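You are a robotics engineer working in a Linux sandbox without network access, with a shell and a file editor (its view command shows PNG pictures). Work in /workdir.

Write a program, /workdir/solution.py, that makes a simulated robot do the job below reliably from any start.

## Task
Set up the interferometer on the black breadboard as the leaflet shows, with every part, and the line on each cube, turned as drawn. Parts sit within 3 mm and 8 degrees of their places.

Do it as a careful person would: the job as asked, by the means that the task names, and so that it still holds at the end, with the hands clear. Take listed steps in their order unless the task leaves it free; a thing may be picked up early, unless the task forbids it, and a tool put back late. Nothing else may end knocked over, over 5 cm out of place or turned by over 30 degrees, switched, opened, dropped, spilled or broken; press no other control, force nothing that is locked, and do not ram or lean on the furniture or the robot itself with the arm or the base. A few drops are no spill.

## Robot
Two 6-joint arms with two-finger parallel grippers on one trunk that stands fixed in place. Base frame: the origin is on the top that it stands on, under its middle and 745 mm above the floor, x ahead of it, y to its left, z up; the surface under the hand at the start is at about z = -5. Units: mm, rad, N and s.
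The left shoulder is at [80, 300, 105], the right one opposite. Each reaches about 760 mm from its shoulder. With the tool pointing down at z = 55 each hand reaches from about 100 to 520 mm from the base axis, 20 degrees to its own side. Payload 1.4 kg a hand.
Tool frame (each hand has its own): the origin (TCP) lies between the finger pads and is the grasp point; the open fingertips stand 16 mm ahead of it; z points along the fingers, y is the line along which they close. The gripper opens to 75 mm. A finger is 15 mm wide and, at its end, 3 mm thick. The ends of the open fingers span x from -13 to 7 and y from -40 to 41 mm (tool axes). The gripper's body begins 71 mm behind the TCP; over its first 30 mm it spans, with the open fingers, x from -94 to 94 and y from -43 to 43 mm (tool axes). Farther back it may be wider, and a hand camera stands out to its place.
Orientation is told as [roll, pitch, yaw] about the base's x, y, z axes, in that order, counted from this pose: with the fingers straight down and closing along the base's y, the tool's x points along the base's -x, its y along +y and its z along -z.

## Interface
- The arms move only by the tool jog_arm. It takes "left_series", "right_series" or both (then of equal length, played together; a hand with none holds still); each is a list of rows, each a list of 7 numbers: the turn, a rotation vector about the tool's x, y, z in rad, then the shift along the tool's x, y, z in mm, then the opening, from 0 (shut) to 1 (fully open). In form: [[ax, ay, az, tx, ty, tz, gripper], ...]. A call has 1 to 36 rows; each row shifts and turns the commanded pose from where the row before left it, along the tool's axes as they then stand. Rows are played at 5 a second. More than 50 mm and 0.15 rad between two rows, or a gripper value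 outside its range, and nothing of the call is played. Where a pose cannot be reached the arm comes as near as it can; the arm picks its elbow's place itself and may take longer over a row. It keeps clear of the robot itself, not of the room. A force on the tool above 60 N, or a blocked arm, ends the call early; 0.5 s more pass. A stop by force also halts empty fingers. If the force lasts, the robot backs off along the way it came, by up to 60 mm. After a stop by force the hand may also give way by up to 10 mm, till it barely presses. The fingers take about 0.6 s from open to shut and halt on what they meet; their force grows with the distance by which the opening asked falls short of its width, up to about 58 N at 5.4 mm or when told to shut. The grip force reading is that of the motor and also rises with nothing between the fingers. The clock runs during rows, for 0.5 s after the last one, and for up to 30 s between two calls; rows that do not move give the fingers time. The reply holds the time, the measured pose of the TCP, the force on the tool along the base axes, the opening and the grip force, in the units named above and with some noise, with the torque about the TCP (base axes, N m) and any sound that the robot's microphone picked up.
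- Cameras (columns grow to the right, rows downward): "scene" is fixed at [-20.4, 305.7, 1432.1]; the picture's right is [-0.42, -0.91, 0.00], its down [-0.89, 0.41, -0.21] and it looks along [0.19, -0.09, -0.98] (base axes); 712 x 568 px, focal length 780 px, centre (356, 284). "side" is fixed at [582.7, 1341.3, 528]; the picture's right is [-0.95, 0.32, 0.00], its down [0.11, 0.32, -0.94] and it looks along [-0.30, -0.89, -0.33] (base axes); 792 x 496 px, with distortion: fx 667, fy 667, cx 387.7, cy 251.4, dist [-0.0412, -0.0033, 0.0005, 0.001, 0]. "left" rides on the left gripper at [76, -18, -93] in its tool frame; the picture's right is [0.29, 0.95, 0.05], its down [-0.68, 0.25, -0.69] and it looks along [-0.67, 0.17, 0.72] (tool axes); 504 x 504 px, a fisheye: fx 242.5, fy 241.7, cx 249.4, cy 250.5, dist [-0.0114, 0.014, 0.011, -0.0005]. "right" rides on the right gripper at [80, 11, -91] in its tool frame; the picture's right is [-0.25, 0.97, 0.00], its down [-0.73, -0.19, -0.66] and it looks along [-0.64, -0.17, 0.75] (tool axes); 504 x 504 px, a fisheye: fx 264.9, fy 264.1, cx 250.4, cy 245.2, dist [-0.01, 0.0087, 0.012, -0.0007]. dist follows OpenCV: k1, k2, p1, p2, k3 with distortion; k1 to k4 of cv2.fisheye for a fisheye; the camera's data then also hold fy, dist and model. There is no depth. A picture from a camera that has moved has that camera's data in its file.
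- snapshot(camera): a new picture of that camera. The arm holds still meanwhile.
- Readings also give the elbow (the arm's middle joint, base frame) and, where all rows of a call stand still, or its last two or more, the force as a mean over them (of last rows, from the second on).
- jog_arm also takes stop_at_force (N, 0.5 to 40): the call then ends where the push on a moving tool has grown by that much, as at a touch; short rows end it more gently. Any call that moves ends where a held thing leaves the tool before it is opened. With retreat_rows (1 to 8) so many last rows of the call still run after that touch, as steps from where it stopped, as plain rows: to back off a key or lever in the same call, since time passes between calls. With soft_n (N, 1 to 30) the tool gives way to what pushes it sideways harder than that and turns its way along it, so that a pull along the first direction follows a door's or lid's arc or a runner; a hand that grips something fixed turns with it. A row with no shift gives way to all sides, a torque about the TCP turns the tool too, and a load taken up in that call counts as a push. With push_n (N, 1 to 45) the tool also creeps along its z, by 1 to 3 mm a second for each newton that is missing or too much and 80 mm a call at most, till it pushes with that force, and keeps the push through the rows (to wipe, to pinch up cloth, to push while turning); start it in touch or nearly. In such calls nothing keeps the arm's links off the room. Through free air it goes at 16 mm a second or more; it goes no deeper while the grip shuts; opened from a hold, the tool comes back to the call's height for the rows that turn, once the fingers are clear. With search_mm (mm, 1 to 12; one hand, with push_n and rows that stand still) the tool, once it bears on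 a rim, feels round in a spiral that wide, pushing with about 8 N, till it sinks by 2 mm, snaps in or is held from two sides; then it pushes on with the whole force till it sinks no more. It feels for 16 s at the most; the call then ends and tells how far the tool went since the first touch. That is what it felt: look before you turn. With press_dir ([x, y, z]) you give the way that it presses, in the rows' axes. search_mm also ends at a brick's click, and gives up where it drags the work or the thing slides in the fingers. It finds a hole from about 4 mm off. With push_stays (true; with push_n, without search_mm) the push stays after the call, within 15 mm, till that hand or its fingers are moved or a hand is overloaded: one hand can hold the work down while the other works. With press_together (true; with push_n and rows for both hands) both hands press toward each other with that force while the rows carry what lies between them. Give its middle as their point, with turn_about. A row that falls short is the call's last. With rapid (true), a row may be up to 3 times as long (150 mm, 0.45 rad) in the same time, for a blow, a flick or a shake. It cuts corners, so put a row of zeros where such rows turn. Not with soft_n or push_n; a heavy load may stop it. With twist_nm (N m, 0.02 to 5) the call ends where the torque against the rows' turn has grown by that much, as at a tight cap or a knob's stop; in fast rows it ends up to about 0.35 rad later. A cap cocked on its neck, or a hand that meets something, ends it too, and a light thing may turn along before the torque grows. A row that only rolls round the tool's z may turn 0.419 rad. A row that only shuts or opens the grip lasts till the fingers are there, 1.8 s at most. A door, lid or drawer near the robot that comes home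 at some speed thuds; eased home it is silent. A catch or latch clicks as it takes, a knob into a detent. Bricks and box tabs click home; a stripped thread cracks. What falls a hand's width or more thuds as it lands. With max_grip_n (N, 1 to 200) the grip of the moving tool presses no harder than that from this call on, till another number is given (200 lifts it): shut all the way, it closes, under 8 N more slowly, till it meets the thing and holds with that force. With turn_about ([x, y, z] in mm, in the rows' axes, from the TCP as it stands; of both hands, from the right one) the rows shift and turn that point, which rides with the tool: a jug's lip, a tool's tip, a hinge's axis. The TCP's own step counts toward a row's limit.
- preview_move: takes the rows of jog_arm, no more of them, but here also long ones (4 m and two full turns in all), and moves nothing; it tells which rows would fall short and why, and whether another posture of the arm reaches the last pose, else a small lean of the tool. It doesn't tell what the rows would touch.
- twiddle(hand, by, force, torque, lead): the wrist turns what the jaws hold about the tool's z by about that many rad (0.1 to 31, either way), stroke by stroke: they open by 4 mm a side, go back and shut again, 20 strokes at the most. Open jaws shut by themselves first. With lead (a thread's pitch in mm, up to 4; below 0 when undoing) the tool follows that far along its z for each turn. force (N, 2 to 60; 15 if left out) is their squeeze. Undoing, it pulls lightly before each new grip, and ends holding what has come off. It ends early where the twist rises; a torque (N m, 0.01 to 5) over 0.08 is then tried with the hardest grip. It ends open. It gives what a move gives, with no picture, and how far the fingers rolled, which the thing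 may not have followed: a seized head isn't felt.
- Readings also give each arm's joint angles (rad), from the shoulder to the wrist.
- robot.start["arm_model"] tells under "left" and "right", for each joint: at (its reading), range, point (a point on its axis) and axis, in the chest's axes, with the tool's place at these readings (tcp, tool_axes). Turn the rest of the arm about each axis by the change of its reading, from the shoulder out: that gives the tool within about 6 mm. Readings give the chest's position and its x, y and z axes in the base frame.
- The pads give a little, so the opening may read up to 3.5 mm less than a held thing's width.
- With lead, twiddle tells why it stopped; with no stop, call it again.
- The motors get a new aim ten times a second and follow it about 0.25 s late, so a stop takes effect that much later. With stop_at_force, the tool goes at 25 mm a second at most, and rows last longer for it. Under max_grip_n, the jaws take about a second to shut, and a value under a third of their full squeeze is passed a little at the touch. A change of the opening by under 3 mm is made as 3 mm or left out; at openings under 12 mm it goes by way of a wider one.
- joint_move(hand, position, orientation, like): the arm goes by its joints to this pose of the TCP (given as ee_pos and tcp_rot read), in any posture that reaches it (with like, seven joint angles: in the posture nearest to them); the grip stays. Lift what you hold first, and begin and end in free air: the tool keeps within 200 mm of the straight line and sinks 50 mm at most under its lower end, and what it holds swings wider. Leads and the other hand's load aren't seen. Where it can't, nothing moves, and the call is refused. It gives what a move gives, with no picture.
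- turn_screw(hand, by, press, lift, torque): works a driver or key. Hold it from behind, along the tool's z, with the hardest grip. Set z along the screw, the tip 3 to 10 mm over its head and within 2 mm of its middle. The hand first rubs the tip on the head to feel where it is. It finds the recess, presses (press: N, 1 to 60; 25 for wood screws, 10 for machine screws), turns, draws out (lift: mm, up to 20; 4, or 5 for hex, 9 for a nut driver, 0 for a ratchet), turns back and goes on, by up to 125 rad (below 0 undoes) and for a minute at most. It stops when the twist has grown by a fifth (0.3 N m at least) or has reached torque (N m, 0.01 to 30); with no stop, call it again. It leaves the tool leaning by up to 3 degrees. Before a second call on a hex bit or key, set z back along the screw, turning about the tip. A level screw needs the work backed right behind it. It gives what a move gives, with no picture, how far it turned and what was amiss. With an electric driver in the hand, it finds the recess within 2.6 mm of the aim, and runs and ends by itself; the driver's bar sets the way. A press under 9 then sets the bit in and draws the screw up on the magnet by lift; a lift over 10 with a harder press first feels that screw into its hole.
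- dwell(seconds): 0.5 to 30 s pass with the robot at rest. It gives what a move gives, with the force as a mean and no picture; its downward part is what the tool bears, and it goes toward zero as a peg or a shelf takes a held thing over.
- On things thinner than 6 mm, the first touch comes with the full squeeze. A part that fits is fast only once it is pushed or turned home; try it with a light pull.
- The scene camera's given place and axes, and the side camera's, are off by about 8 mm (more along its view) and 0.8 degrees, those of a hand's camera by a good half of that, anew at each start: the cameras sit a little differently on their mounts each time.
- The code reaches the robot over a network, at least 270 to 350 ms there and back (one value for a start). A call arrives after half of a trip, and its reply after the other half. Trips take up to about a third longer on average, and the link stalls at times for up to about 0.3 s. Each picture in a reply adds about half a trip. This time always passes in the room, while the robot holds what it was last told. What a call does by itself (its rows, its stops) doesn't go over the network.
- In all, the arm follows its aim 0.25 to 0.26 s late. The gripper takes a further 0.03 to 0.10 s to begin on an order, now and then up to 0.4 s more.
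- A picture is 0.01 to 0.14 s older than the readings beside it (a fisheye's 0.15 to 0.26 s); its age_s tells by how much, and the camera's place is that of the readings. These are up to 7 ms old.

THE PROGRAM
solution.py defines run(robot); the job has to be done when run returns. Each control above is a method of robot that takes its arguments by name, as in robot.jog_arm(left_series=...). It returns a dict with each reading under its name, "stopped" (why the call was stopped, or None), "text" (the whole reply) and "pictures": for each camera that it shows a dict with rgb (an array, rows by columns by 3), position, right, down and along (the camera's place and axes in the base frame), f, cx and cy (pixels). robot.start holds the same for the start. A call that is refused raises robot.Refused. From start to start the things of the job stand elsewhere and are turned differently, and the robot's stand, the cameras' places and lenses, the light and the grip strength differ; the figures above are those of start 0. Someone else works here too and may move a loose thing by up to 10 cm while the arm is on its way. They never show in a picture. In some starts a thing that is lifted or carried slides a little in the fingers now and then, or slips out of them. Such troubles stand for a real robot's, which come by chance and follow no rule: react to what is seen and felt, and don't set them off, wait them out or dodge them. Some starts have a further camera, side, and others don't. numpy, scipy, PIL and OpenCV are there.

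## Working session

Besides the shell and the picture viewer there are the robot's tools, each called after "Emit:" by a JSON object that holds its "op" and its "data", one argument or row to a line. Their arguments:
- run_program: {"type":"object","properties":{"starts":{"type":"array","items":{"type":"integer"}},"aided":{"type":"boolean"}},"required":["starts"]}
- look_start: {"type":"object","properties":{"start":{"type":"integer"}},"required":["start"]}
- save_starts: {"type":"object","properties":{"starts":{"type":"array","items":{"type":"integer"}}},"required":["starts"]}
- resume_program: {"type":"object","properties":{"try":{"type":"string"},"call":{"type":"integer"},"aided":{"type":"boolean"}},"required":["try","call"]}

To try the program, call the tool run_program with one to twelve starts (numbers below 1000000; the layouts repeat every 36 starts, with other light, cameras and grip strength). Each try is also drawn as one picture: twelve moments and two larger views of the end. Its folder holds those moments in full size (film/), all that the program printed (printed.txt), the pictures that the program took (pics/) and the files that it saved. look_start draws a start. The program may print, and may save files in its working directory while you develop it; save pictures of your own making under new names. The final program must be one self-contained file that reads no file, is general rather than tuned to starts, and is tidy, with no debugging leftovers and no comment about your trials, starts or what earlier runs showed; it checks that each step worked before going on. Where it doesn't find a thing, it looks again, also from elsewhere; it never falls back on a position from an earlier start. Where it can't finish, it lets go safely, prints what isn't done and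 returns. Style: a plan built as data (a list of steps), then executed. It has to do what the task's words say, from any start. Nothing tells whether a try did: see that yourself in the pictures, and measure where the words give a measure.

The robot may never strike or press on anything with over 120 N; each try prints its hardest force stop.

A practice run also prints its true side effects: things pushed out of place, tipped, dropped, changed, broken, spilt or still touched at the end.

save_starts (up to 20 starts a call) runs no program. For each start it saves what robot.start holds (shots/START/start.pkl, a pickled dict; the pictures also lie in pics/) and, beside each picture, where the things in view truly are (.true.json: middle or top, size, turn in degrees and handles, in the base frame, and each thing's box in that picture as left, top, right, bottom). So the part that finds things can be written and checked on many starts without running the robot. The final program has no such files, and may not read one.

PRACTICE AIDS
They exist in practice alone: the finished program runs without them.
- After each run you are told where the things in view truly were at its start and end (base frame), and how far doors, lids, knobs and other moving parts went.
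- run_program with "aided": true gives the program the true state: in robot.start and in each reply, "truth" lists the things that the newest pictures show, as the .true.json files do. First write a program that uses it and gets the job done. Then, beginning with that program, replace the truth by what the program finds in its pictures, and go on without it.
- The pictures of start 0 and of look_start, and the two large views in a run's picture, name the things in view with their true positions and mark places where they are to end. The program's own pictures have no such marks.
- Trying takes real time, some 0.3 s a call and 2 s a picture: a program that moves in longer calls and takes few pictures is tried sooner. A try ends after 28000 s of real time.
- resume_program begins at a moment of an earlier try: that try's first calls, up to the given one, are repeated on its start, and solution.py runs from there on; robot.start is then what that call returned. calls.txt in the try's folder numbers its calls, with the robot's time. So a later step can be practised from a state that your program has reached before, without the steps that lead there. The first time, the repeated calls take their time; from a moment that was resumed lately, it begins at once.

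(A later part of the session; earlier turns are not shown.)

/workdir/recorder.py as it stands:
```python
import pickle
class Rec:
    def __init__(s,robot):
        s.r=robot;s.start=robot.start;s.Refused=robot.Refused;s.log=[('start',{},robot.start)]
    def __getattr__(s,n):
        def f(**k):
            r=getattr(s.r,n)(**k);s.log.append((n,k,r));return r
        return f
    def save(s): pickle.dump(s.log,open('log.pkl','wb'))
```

```bash
cd /workdir && ls src && wc -l src/*.py && cat build.sh && ls
```

```text
a_geometry.py
b_shapes.py
b_shapes_kit.py
c_kinematics.py
c_kinematics_hand.py
d_camera.py
e_board.py
f_match.py
g_room.py
g_search.py
h_arm.py
i_bench.py
j_route.py
k_carry.py
l_plan.py
    95 src/a_geometry.py
   138 src/b_shapes.py
    53 src/b_shapes_kit.py
    98 src/c_kinematics.py
    42 src/c_kinematics_hand.py
   145 src/d_camera.py
   186 src/e_board.py
   108 src/f_match.py
   101 src/g_room.py
   125 src/g_search.py
   229 src/h_arm.py
   349 src/i_bench.py
   148 src/j_route.py
   161 src/k_carry.py
   148 src/l_plan.py
  2126 total
#!/bin/bash
# lib.py = all modules; solution.py = lib + optional dev tail
cd /workdir; cat src/*.py > lib.py
if [ -n "$1" ]; then cat lib.py recorder.py "$@" > solution.py; else cp lib.py solution.py; fi
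afit.py
b
bfit.py
boards.pkl
brief.sh
build.sh
cam.py
crops.py
dev.py
devtail.py
dimfit.py
droptail.py
e2.py
e3.py
e4.py
e5.py
e6.py
e7.py
e8.py
e9.py
ed.py
kin.py
lf.py
lib.py
lib016.py
pics
recorder.py
res.pkl
runs
sg20.pkl
sg24.pkl
shots
solution.py
src
src_010
src_015
src_016
src_019a
st.py
start0
t1.py
t10.py
t11.py
t12.py
t13.py
t14.py
t15.py
t16.py
t17.py
t18.py
t19.py
t2.py
t20.py
t21.py
t22.py
t23.py
t24.py
t25.py
t26.py
t27.py
t28.py
t29.py
t3.py
t30.py
t31.py
t32.py
t33.py
t34.py
t35.py
t36.py
t37.py
t4.py
t40.py
t41.py
t42.py
t43.py
t44.py
t45.py
t46.py
t47.py
t48.py
t49.py
t5.py
t50.py
t51.py
t52.py
t53.py
t54.py
t55.py
t56.py
t57.py
t58.py
t6.py
t7.py
t8.py
t9.py
tab.py
tr.py
v
vw.py
w20.pkl
w24.pkl
world.py
```

```bash
cd /workdir && cat src/l_plan.py src/i_bench.py
```

```text
# ---------------------------------------------------------------- the job

# A part's place on the board and its turn, in degrees, in the leaflet's plan; and the part that carries it.
Step = namedtuple("Step", "name x y turn base", defaults=[None])
PLAN = [
    Step("platform", -25, -75, 0),
    Step("platform", 100, 12.5, 0),
    Step("plate holder", 37.5, 12.5, 0),
    Step("trap", 100, 75, -90),
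    Step("mirror", -25, 12.5, -45),
    Step("screen", 162.5, 12.5, 0),
    Step("mirror", 100, -75, 135),
    Step("lens", -87.5, -75, 0),
    Step("laser", -150, -75, 0),
    Step("plate", 37.5, 12.5, 0, "plate holder"),
    Step("cube", 100, 12.5, 0, "platform"),
    Step("cube", -25, -75, 0, "platform"),
]
# The heights over the board of floor and rim of what takes a part.
SOCKETS = {None: (HOLDER_FLOOR, HOLDER_TOP), "platform": (61.3, 67), "plate holder": (54, 64.9)}
# How far from its seat, in mm and rad, a part may be measured.
SEATED_WITHIN, TURNED_WITHIN = 2.5, 5 * DEG
# How often a step is tried, and how often it may turn out that no hand can get at its part.
TRIES, SETBACKS = 11, 3
# What is to be done next: its aim, the parts that may serve with their urgencies, and where one is to go.
Errand = namedtuple("Errand", "aim parts seats")


class Job:
    """Works through the plan, judging each step by where the parts are measured to be."""

    def __init__(self, robot):
        self.bench = Bench(robot)
        self.tries, self.setbacks = Counter(), Counter()

    def seat(self, step):
        """The berth that a step fills; None while the part that is to carry it is missing."""
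        bench = self.bench
        T = bench.board @ upright(bench.size * np.array([step.x, step.y, 0]), step.turn * DEG)
        if step.base:
            base = self.seated(Step(step.base, step.x, step.y, 0))
            if not base:
                return None
            T = T @ spin(EZ, wrap(yaw_of(base.pose) - yaw_of(T), base.kind.period))
        floor, rim = bench.size * np.array(SOCKETS[step.base])
        return Berth(T @ shift(z=floor), rim - floor, 0)

    def seated(self, step):
        """The part that sits as this step asks, if any."""
        for part in self.bench.parts:
            if part.kind.name == step.name and self.seat(step):
                gap = inv(self.seat(step).pose) @ part.pose
                centre = self.bench.size * np.array(part.kind.mark.centre)
                turn = max(lean_of(gap), abs(wrap(yaw_of(gap), part.kind.period)))
                if norm(apply(gap, centre) - centre) < SEATED_WITHIN and turn < TURNED_WITHIN:
                    return part
        return None

    def loose(self, step):
        """The parts that could serve for a step."""
        used = [self.seated(other) for other in PLAN if other.name == step.name]
        return [part for part in self.bench.parts if part.kind.name == step.name and part not in used]

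    def with_posts(self):
        """The bench as it will be when all posts are in."""
        bench = copy.copy(self.bench)
        bench.parts = [Part(KINDS[step.name], self.seat(step).pose) for step in PLAN if not step.base]
        return bench

    def urgency(self, part):
        """From 0 to 1: how much a part is in the way of the posts, or in danger of being walled in by them."""
        nearness = ramp(norm(self.bench.on_board(part.pose)[:2, 3] - HOLDERS, axis=1).min(), 85, 0)
        return max(nearness, ramp(taking_price(self.with_posts(), part) - taking_price(self.bench, part), 4, 24))

    def waiting_places(self, part):
        """Berths on the table from which a part can well be taken when all posts are in."""
        later = self.with_posts()
        berths = [Berth(berth.pose @ turn, 0, 0) for berth in self.bench.free_berths(part, self.bench.room(without=part))[:8]
                  for turn in standing_turns(part.kind, 45)]
        return sorted(berths, key=lambda berth: taking_price(later, Part(part.kind, berth.pose)))[:8]

    def is_hopeless(self, aim):
        return self.tries[aim] >= TRIES or self.setbacks[aim] >= SETBACKS

    def next_errand(self):
        """The first open step, unless another is urgent; all posts come before what they carry."""
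        steps = [step for step in PLAN if self.seat(step) and not self.seated(step) and not self.is_hopeless(step)]
        if not steps:
            return None
        urgency = {part: self.urgency(part) for part in {part for step in PLAN for part in self.loose(step)}}
        step = min(steps, key=lambda step: (
            bool(step.base), self.setbacks[step], -max(map(urgency.get, self.loose(step)), default=0)))
        for part in urgency:
            if not (step.base or part.has_post or self.tries[part]) and urgency[part] > 0.5:
                return Errand(part, {part: 0}, self.waiting_places(part))
        seat, turns = self.seat(step), spin(EZ, np.arange(0, 6.28, KINDS[step.name].period))
        return Errand(step, {part: urgency[part] for part in self.loose(step)},
                      [seat._replace(pose=seat.pose @ turn) for turn in turns])

    def begin_carry(self, errand):
        """Bring a hand over a part for this errand, by the cheapest route that it can start on."""
        routes = [Route(self.bench, part, errand.seats) for part in errand.parts]
        choices = [(grip.price - 20 * errand.parts[route.part], route, grip) for route in routes for grip in route.best_grips()]
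        for _, route, grip in sorted(choices, key=lambda choice: choice[0])[:12]:
            carry = Carry(self.bench, route, grip)
            log("==", route.part.kind.name + "!" * int(route.anyhow), grip.arm.hand, grip.price, grip.width, np.arctan2(grip.tool[2, 0], -grip.tool[2, 2]) / DEG, grip.tool[2, 3], route.part.pose[:3, 3])
            if carry.approach():
                return carry
        raise NoWay("no hand can get at the part" if routes else "a part hasn't been found")

    def attempt(self, errand):
        """Carry a part to one of the errand's seats, or to a berth on the way there."""
        self.tries[errand.aim] += 1
        carry = None
        try:
            carry = self.begin_carry(errand)
            carry.complete()
            if not carry.part.fallen:
                return
        except Trouble as trouble:
            print(f"Setback: {trouble}.")
            self.setbacks[errand.aim] += not carry
            if isinstance(trouble, NoWay) and errand.parts and not carry and self.setbacks[errand.aim] == 1:
                return
        self.bench.look_again([carry.part] if carry else list(errand.parts))

    def work(self):
        bench = self.bench
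        bench.fold_arms()
        bench.calibrate()
        try:
            bench.find_parts()
            while self.next_errand():
                while errand := self.next_errand():
                    self.attempt(errand)
                bench.look_again()
        finally:
            bench.park(bench.room())


def run(robot):
    job = Job(robot)
    try:
        job.work()
    except (Trouble, robot.Refused) as trouble:
        print(f"Giving up: {trouble}.")
    undone = [f"the {step.name} at ({step.x}, {step.y})" for step in PLAN if not job.seated(step)]
    print("Not done: " + ", ".join(undone) + "." if undone else "All parts are seated as drawn.")
# ---------------------------------------------------------------- the bench

HOLDER_TOP, HOLDER_FLOOR = 38, 4
HOLDER = Shape(pillar((0, HOLDER_TOP), 12.5, "black"), box(10, (-21, -12), (22, 32), "black"))
HOLDERS = [(-150, -75), (-87.5, -75), (-25, -75), (100, -75), (-25, 12.5), (37.5, 12.5), (100, 12.5),
           (162.5, 12.5), (100, 75)]
# How far a stand lifts the parts that come in one.
STAND_FLOORS = {"screen": 4, "plate": 5}


def spread_out(points, count):
    """Indices of some of the points, as far from each other as can be."""
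    chosen = [norm(points - points.mean(0), axis=1).argmin()]
    while len(chosen) < min(count, len(points)):
        chosen.append(norm(points[:, None] - points[chosen], axis=2).min(1).argmax())
    return chosen


class Part:
    def __init__(self, kind, pose):
        self.kind, self.pose = kind, pose
        self.has_post = "steel" in kind.shape.paints

    @property
    def fallen(self):
        return lean_of(self.pose) > 0.3


class Bench:
    """The arms, the board and the things around them, as far as they have been measured."""

    def __init__(self, robot):
        self.robot = robot
        self.arms = [Arm(robot, hand) for hand in ("left", "right")]
        self.scene_pose = camera_pose(robot.start["pictures"]["scene"])
        self.overviews = [View(robot.start["pictures"]["scene"], self.scene_pose)]
        self.views, self.parts, self.failed_grips = [], [], []
        self.board, self.size, self.table, self.backdrop = None, 1.0, 0.0, None

    def overview(self):
        view = View(self.robot.snapshot(camera="scene")["pictures"]["scene"], self.scene_pose)
        self.views, self.overviews = [view], self.overviews[:2] + [view]
        return view

    def fold_arms(self):
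        for arm in self.arms:
            arm.asked_opening = FULL_OPENING
            arm.follow(eased(np.array([arm.angles, np.r_[arm.angles[0], arm.rest[1:]], arm.rest])))

    def park(self, room, but=None):
        """Fold the arms out of the way; one that is hemmed in rises first."""
        for arm in 3 * self.arms:
            if arm is not but and np.abs(arm.angles - arm.rest).max() > 0.1:
                try:
                    arm.travel(room, arm.rest)
                except Trouble:
                    arm.rise(50)

    def visit(self, arm, q):
        """Bring the open hand to a viewpoint, if it has a way there."""
        self.park(self.blind_room, but=arm)
        arm.asked_opening = FULL_OPENING
        try:
            arm.travel(self.blind_room, q)
        except Trouble:
            return False
        return True

    def on_board(self, T):
        return rescaled(inv(self.board) @ T, 1 / self.size)

    def drift(self, view):
        """The small motion from where the arm reckons its view to be to where the board's holes put it."""
        seen = sight_board_closely(view, self.on_board(view.T), 4)
        if not seen:
            return np.eye(4)
        return fuse(view.T, ARM_NOISE, self.board @ rescaled(seen.camera, self.size), seen.spread) @ inv(view.T)

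    def set_board(self, board, size):
        self.board, self.size = board, size
        self.table = board[2, 3] - BOARD_THICK * size
        self.backdrop = backdrop([self.overviews[0], self.overviews[-1]], board, size, self.table)
        self.blind_room = Room(self.table, [np.maximum(heights, PART_HEIGHT + 10) for heights in self.backdrop])

    def room(self, without=None):
        """The obstacles, less the one part that the hand is to touch."""
        things = [(HOLDER, self.board @ shift(x * self.size, y * self.size)) for x, y in HOLDERS]
        things += [(part.kind.shape, part.pose) for part in self.parts if part is not without]
        maps = [heights.copy() for heights in self.backdrop]
        if without:
            own = self.around(without, 32)
            if without.fallen:
                under = np.zeros(own.shape, np.float32)
                for outline in without.kind.shape.outlines:
                    raise_to(under, apply(without.pose, self.size * outline), 1)
                own = cv2.dilate(under, disc(14)) > 0
            for heights in maps[1:]:
                heights[own] = maps[0][own]
        return Room(self.table, maps, [apply(T, self.size * outline) for shape, T in things for outline in shape.outlines])

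    def middle(self, part):
        return apply(part.pose, self.size * part.kind.shape.middle)

    def views_of(self, part, count=4):
        return nearest_views(self.views, apply(part.pose, self.size * np.array(part.kind.mark.centre)), count)

    def find_board(self):
        """Find the board roughly; returns how the scene camera sees it."""
        for _ in range(3):
            view = self.overview()
            for board, size in find_board(view):
                sighting = sight_board(view, rescaled(inv(board) @ view.T, 1 / size))
                if sighting:
                    self.set_board(board, size)
                    return sighting
        raise Trouble("the breadboard isn't in sight")

    def board_viewpoints(self, arm, count):
        """Joint angles, unlike each other, from which the hand's camera sees many holes well."""
        holes = apply(self.board, on_plane(grid(range(-7, 8), range(-3, 4))) * PITCH * self.size)
        shown, eyes = arm.would_see(arm.viewpoints, holes)
        offsets = holes - eyes
        q = arm.viewpoints[np.sum(shown & (np.sum(offsets ** 2, 2) < -480 * offsets[..., 2]), 1) >= 22]
        q = q[arm.risk(self.blind_room, q) == 0]
        return sorted(q[spread_out(q, count)], key=lambda angles: angles[5]) if len(q) >= count else []

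    def calibrate(self):
        """Measure the board and the errors of the arms and cameras. An arm that can't see it stays idle."""
        from_above = self.find_board()
        taken = []
        for arm in self.arms:
            for q in self.board_viewpoints(arm, 14):
                if self.visit(arm, q):
                    view = arm.look()
                    taken.append((arm, arm.angles, view, sight_board(view, self.on_board(view.T))))
        sightings = [(arm.hand, q, seen) for arm, q, _, seen in taken if seen]
        self.arms = [arm for arm in self.arms if sum(hand == arm.hand for hand, _, _ in sightings) >= 7]
        if not self.arms:
            raise Trouble("the hands' cameras don't make out the breadboard")
        board, size, misfit = calibrate({arm.hand: arm.model for arm in self.arms}, sightings, self.board, self.size)
        if misfit > 4:
            raise Trouble("the arms' readings don't agree with their pictures")
        self.scene_pose = fuse(self.scene_pose, SCENE_NOISE, board @ rescaled(from_above.camera, size), from_above.spread)
        for view in self.overviews:
            view.T = self.scene_pose
        for arm, q, view, _ in taken:
            view.T = arm.model.tool(q) @ arm.model.mount
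            self.views += [view] if arm in self.arms else []
        self.set_board(board, size)

    @cached_property
    def work_area(self):
        """The cells on the table that an arm can reach."""
        table = cv2.morphologyEx(np.uint8(self.backdrop[1] == 0), cv2.MORPH_CLOSE, disc(130),
                                 borderType=cv2.BORDER_REPLICATE)
        reach = np.min([norm(CELLS[..., :2] - arm.foot[:2, 3], axis=-1) for arm in self.arms], 0)
        return (((cv2.dilate(table, disc(60)) > 0) | (reach < 200)) & (reach < 700)
                & (self.backdrop[0] < 2 * BOARD_THICK))

    def survey(self, points, times, least):
        """Take close pictures until no further one would show at least so many points that lack some."""
        points = np.float32(points)
        shown, eyes = (np.concatenate(c) for c in zip(*[arm.would_see(arm.viewpoints, points) for arm in self.arms]))
        owners = [(arm, q) for arm in self.arms for q in arm.viewpoints]
        worth = shown * sight(eyes, points) * ramp(norm(points - eyes, axis=2), 440, 230)
        directions = unit(points - eyes)
        lacking, chosen = np.full(len(points), times), []

        def count(seen, direction):
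            lacking[seen] -= 1
            worth[(np.einsum("vpk,pk->vp", directions, direction) > 0.93) & seen] = 0

        for view in self.views:
            eye = np.float32(view.T[:3, 3])
            count(view.shows(points) & (norm(points - eye, axis=1) < 400 * sight(eye, points)), unit(points - eye))
        for _ in range(400):
            gains = worth @ np.float32(lacking > 0)
            best = gains.argmax()
            if gains[best] < least or len(chosen) >= 24:
                break
            arm, q = owners[best]
            if arm.risk(self.blind_room, q, hand_points(FULL_OPENING, arm.model.mount)) == 0:
                chosen.append((arm, q))
                count(worth[best] > 0.2, directions[best])
            worth[best] = 0
        for arm, q in sorted(chosen, key=lambda entry: (entry[0].side, -entry[0].side * entry[1][0])):
            if self.visit(arm, q):
                view = arm.look()
                self.views.append(view.at(self.drift(view) @ view.T))

    def places(self, cells):
        """Points on the table, or on the board where that lies."""
        return CELLS[cells] + np.outer(self.table + self.backdrop[0][cells], EZ)

    def standing(self, kind, cells):
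        """Parts of a kind that may stand on these cells."""
        places = self.places(cells) + EZ * self.size * STAND_FLOORS.get(kind.name, 0)
        for place in scan(kind, self.size, self.views, places, 6):
            views = nearest_views(self.views, place + EZ * self.size * kind.mark.centre[2], 6)
            yield Part(kind, fit_resting(kind, self.size, views, standing_turns(kind), place, 4))

    def lumps(self, kind, cells):
        """Points over these cells where the mark of such a part may be, apart from those of known parts."""
        places = self.places(cells)
        places = places[np.unique(places[:, :2] // 5, axis=0, return_index=True)[1]]
        points = np.float32(places[:, None] + grid([0], [0], range(3, 100, 5))).reshape(-1, 3)
        known = [apply(part.pose, self.size * np.array(part.kind.mark.centre)) for part in self.parts if part.kind.name == kind.name]
        return [point for point in find_blobs(kind.mark.paint, self.size * kind.mark.radius, self.views, points, 10)
                if all(norm(point - mark) > 15 for mark in known)]

    def lying(self, kind, cells):
        """Parts of a kind that may have fallen over on these cells."""
        look = FALLEN_CUBE if kind.name == "cube" else kind
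        turns = lying_turns(kind.shape.lying_poses, self.size, 10)
        turns = pose(at=-apply(turns, self.size * np.array(look.mark.centre)) * (1, 1, 0)) @ turns
        for place in self.lumps(look, cells):
            views = nearest_views(self.views, place, 4)
            if len(views) < 3:
                continue
            ground = np.r_[place[:2], self.table + sample(self.backdrop[0], to_cells(place), cv2.INTER_NEAREST)]
            flat = Part(kind, fit_resting(look, self.size, views, turns, ground, 12))
            free = Part(kind, fit_tumbled(kind, self.size, views, place)) if look is kind else flat
            part = free if self.merit(free) > 1.2 * self.merit(flat) else flat
            yield part
            if self.merit(part) > 3:
                return

    def presence(self, part, views):
        """How well the views bear out a part's outline; it is still there if this passes one."""
        return outline_match(part.kind.shape, self.size, part.pose, views) / (0.17 if part.fallen else 0.25)

    def novelty(self, part):
        """The share of a part that lies where the overview is no longer as it was at first."""
        skin = apply(part.pose, self.size * part.kind.shape.skin)
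        return sample(self.overviews[-1].changes(self.overviews[1]), self.overviews[-1].project(skin)).mean()

    def merit(self, part):
        """How well the views show a part that isn't known yet; it counts as found if this passes one."""
        views = self.views_of(part, 5)
        shape = (FALLEN_CUBE if part.fallen and part.kind.name == "cube" else part.kind).shape
        seen = match(shape, self.size, part.pose, views)[0] * outline_match(shape, self.size, part.pose, views)
        needed = np.interp(self.novelty(part), (0.55, 0.85), (0.15, 0.05) if part.fallen else (0.09, 0.07))
        return seen * min(1, 0.25 + len(views) / 4) / needed

    def overlap(self, part, other):
        skin = apply(inv(other.pose) @ part.pose, self.size * part.kind.shape.skin) / self.size
        return np.mean(other.kind.shape.distance(skin) < 1) > 0.45 or norm(self.middle(part) - self.middle(other)) < 15

    def admit(self, found):
        """Of these parts, add the best seen that are missing, can lie as they seem to, and overlap no other."""
        for part in sorted(found, key=self.merit, reverse=True):
            log("admit", part.kind.name, self.merit(part), self.novelty(part), self.middle(part), lean_of(part.pose) / DEG, any(self.overlap(part, other) for other in self.parts), self.is_borne(part)) if self.merit(part) > 0.6 else 0
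            if (self.merit(part) > 1 and part.kind in self.missing()
                    and not any(self.overlap(part, other) for other in self.parts) and self.is_borne(part)):
                self.parts.append(part)

    def take_stock(self, cells):
        self.admit([entry for kind in self.missing() for entry in self.standing(kind, cells)])

    def missing(self):
        return [kind for kind in KINDS.values() if sum(part.kind is kind for part in self.parts) < kind.count]

    def spots(self, cells):
        """A few points that stand for whatever is on these cells."""
        places = self.places(cells)
        tiles = np.unique(places[:, :2] // 45, axis=0, return_inverse=True)[1].ravel()
        return np.reshape([places[tiles == tile].mean(0) for tile in np.unique(tiles)], (-1, 3)) + 40 * EZ

    def find_parts(self):
        covered = self.work_area & (self.backdrop[1] > self.backdrop[0])
        self.survey(self.spots(covered), 2, 2.5)
        self.take_stock(ndimage.binary_dilation(covered, iterations=4))
        self.search(self.work_area)

    def is_borne(self, part):
        """Whether a part would rest on something, and neither float nor sink into it."""
        points = apply(part.pose, self.size * np.vstack(part.kind.shape.outlines)) - self.table * EZ
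        sure, likely = (sample(h, to_cells(points), cv2.INTER_NEAREST) for h in (self.backdrop[0], self.room().maps[..., 1]))
        return np.percentile(points[:, 2] - sure, 3) > -4 and np.min(points[:, 2] - likely) < 4

    def search(self, cells):
        """Look closely at whatever may be a missing part on these cells, standing or fallen."""
        kinds = self.missing() + [FALLEN_CUBE] * (KINDS["cube"] in self.missing())
        if kinds:
            self.survey(np.reshape([place for kind in kinds for place in self.lumps(kind, cells)], (-1, 3)), 3, 0.3)
            log("search", self, cells)
            self.take_stock(cells)
        for kind in self.missing():
            self.admit(self.lying(kind, cells))

    def confirm(self, part):
        """Measure a part again in the newest views, and forget it if it isn't there."""
        views, shape = self.views_of(part), part.kind.shape
        part.pose = fit_near(part.kind, self.size, views, part.pose, 3)
        if part.kind.name == "cube":
            part.pose = max(part.pose @ spin(EZ, [0, np.pi / 2]), key=lambda T: match(shape, self.size, T, views)[0])
        elif part.fallen:
            free = refine(shape, self.size, part.pose, views, np.repeat([0.1, 3], 3), pose(at=self.middle(part)))
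            if self.merit(Part(part.kind, free)) > 1.2 * self.merit(part):
                part.pose = free
        log("confirm", part.kind.name, [match(shape, self.size, part.pose, views)[0] * 10, self.presence(part, views), len(views)], self.on_board(part.pose))
        if self.presence(part, views) < 1:
            self.parts.remove(part)

    def around(self, part, radius):
        return norm(CELLS[..., :2] - np.float32(self.middle(part)[:2]), axis=-1) < radius

    def look_again(self, doubted=()):
        """Measure these parts anew, and all where the overview has changed; seek those that have left their places."""
        self.park(self.room(*doubted[:1]))
        changes = self.overviews[-1].changes(self.overview())
        self.set_board(self.board, self.size)
        pixels = [self.views[0].project(CELLS + np.float32(EZ * (self.table + z))) for z in (5, 35, 70)]
        stirred, cells = (self.work_area & np.any([sample(mask, at) > 0.5 for at in pixels], 0)
                          for mask in (changes, cv2.morphologyEx(changes, cv2.MORPH_OPEN, np.ones((7, 7)))))
        doubted = [part for part in self.parts if part in doubted or stirred[self.around(part, 20)].any()]
        self.survey(np.vstack([self.spots(cells & (self.backdrop[1] > 0)), *map(self.middle, doubted)]), 2, 0.4)
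        cells = ndimage.binary_dilation(cells, iterations=4)
        for part in doubted:
            self.confirm(part)
            if part not in self.parts:
                cells |= self.work_area & self.around(part, 120)
        self.search(cells)
        if self.missing():
            self.find_parts()

    def free_berths(self, part, room):
        """Where a part may wait for another grip: in a free holder, or on an open stretch of table."""
        berths = []
        if part.has_post:
            for x, y in HOLDERS:
                T = self.board @ pose(at=self.size * np.array([x, y, HOLDER_FLOOR]))
                if all(norm((other.pose - T)[:2, 3]) > 20 for other in self.parts if other is not part):
                    berths.append(Berth(T, self.size * (HOLDER_TOP - HOLDER_FLOOR), 3))
        clear = CELL * cv2.distanceTransform(np.uint8((room.maps[..., 1] == 0) & self.work_area), cv2.DIST_L2, 3)
        roomy = clear > (self.size * part.kind.shape.radius + 15 if part.fallen else 28)
        places, clear = self.places(roomy), clear[roomy]
        reach = np.array([norm(places[:, :2] - arm.foot[:2, 3], axis=1) for arm in self.arms])
        merit = np.minimum(clear, 70) - 0.1 * np.abs(reach - 330).sum(0)
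        hemmed_in = ramp(norm(places[:, :2], axis=1), 200, 100) * part.fallen
        for _ in range(30):
            best = merit.argmax()
            if merit[best] > -np.inf:
                price = 2 if part.kind.name == "cube" else 6 + 100 / clear[best]
                berths.append(Berth(pose(at=places[best]), 0, price + 10 * hemmed_in[best]))
                merit[norm(places - places[best], axis=1) < 50] = -np.inf
        return berths
```

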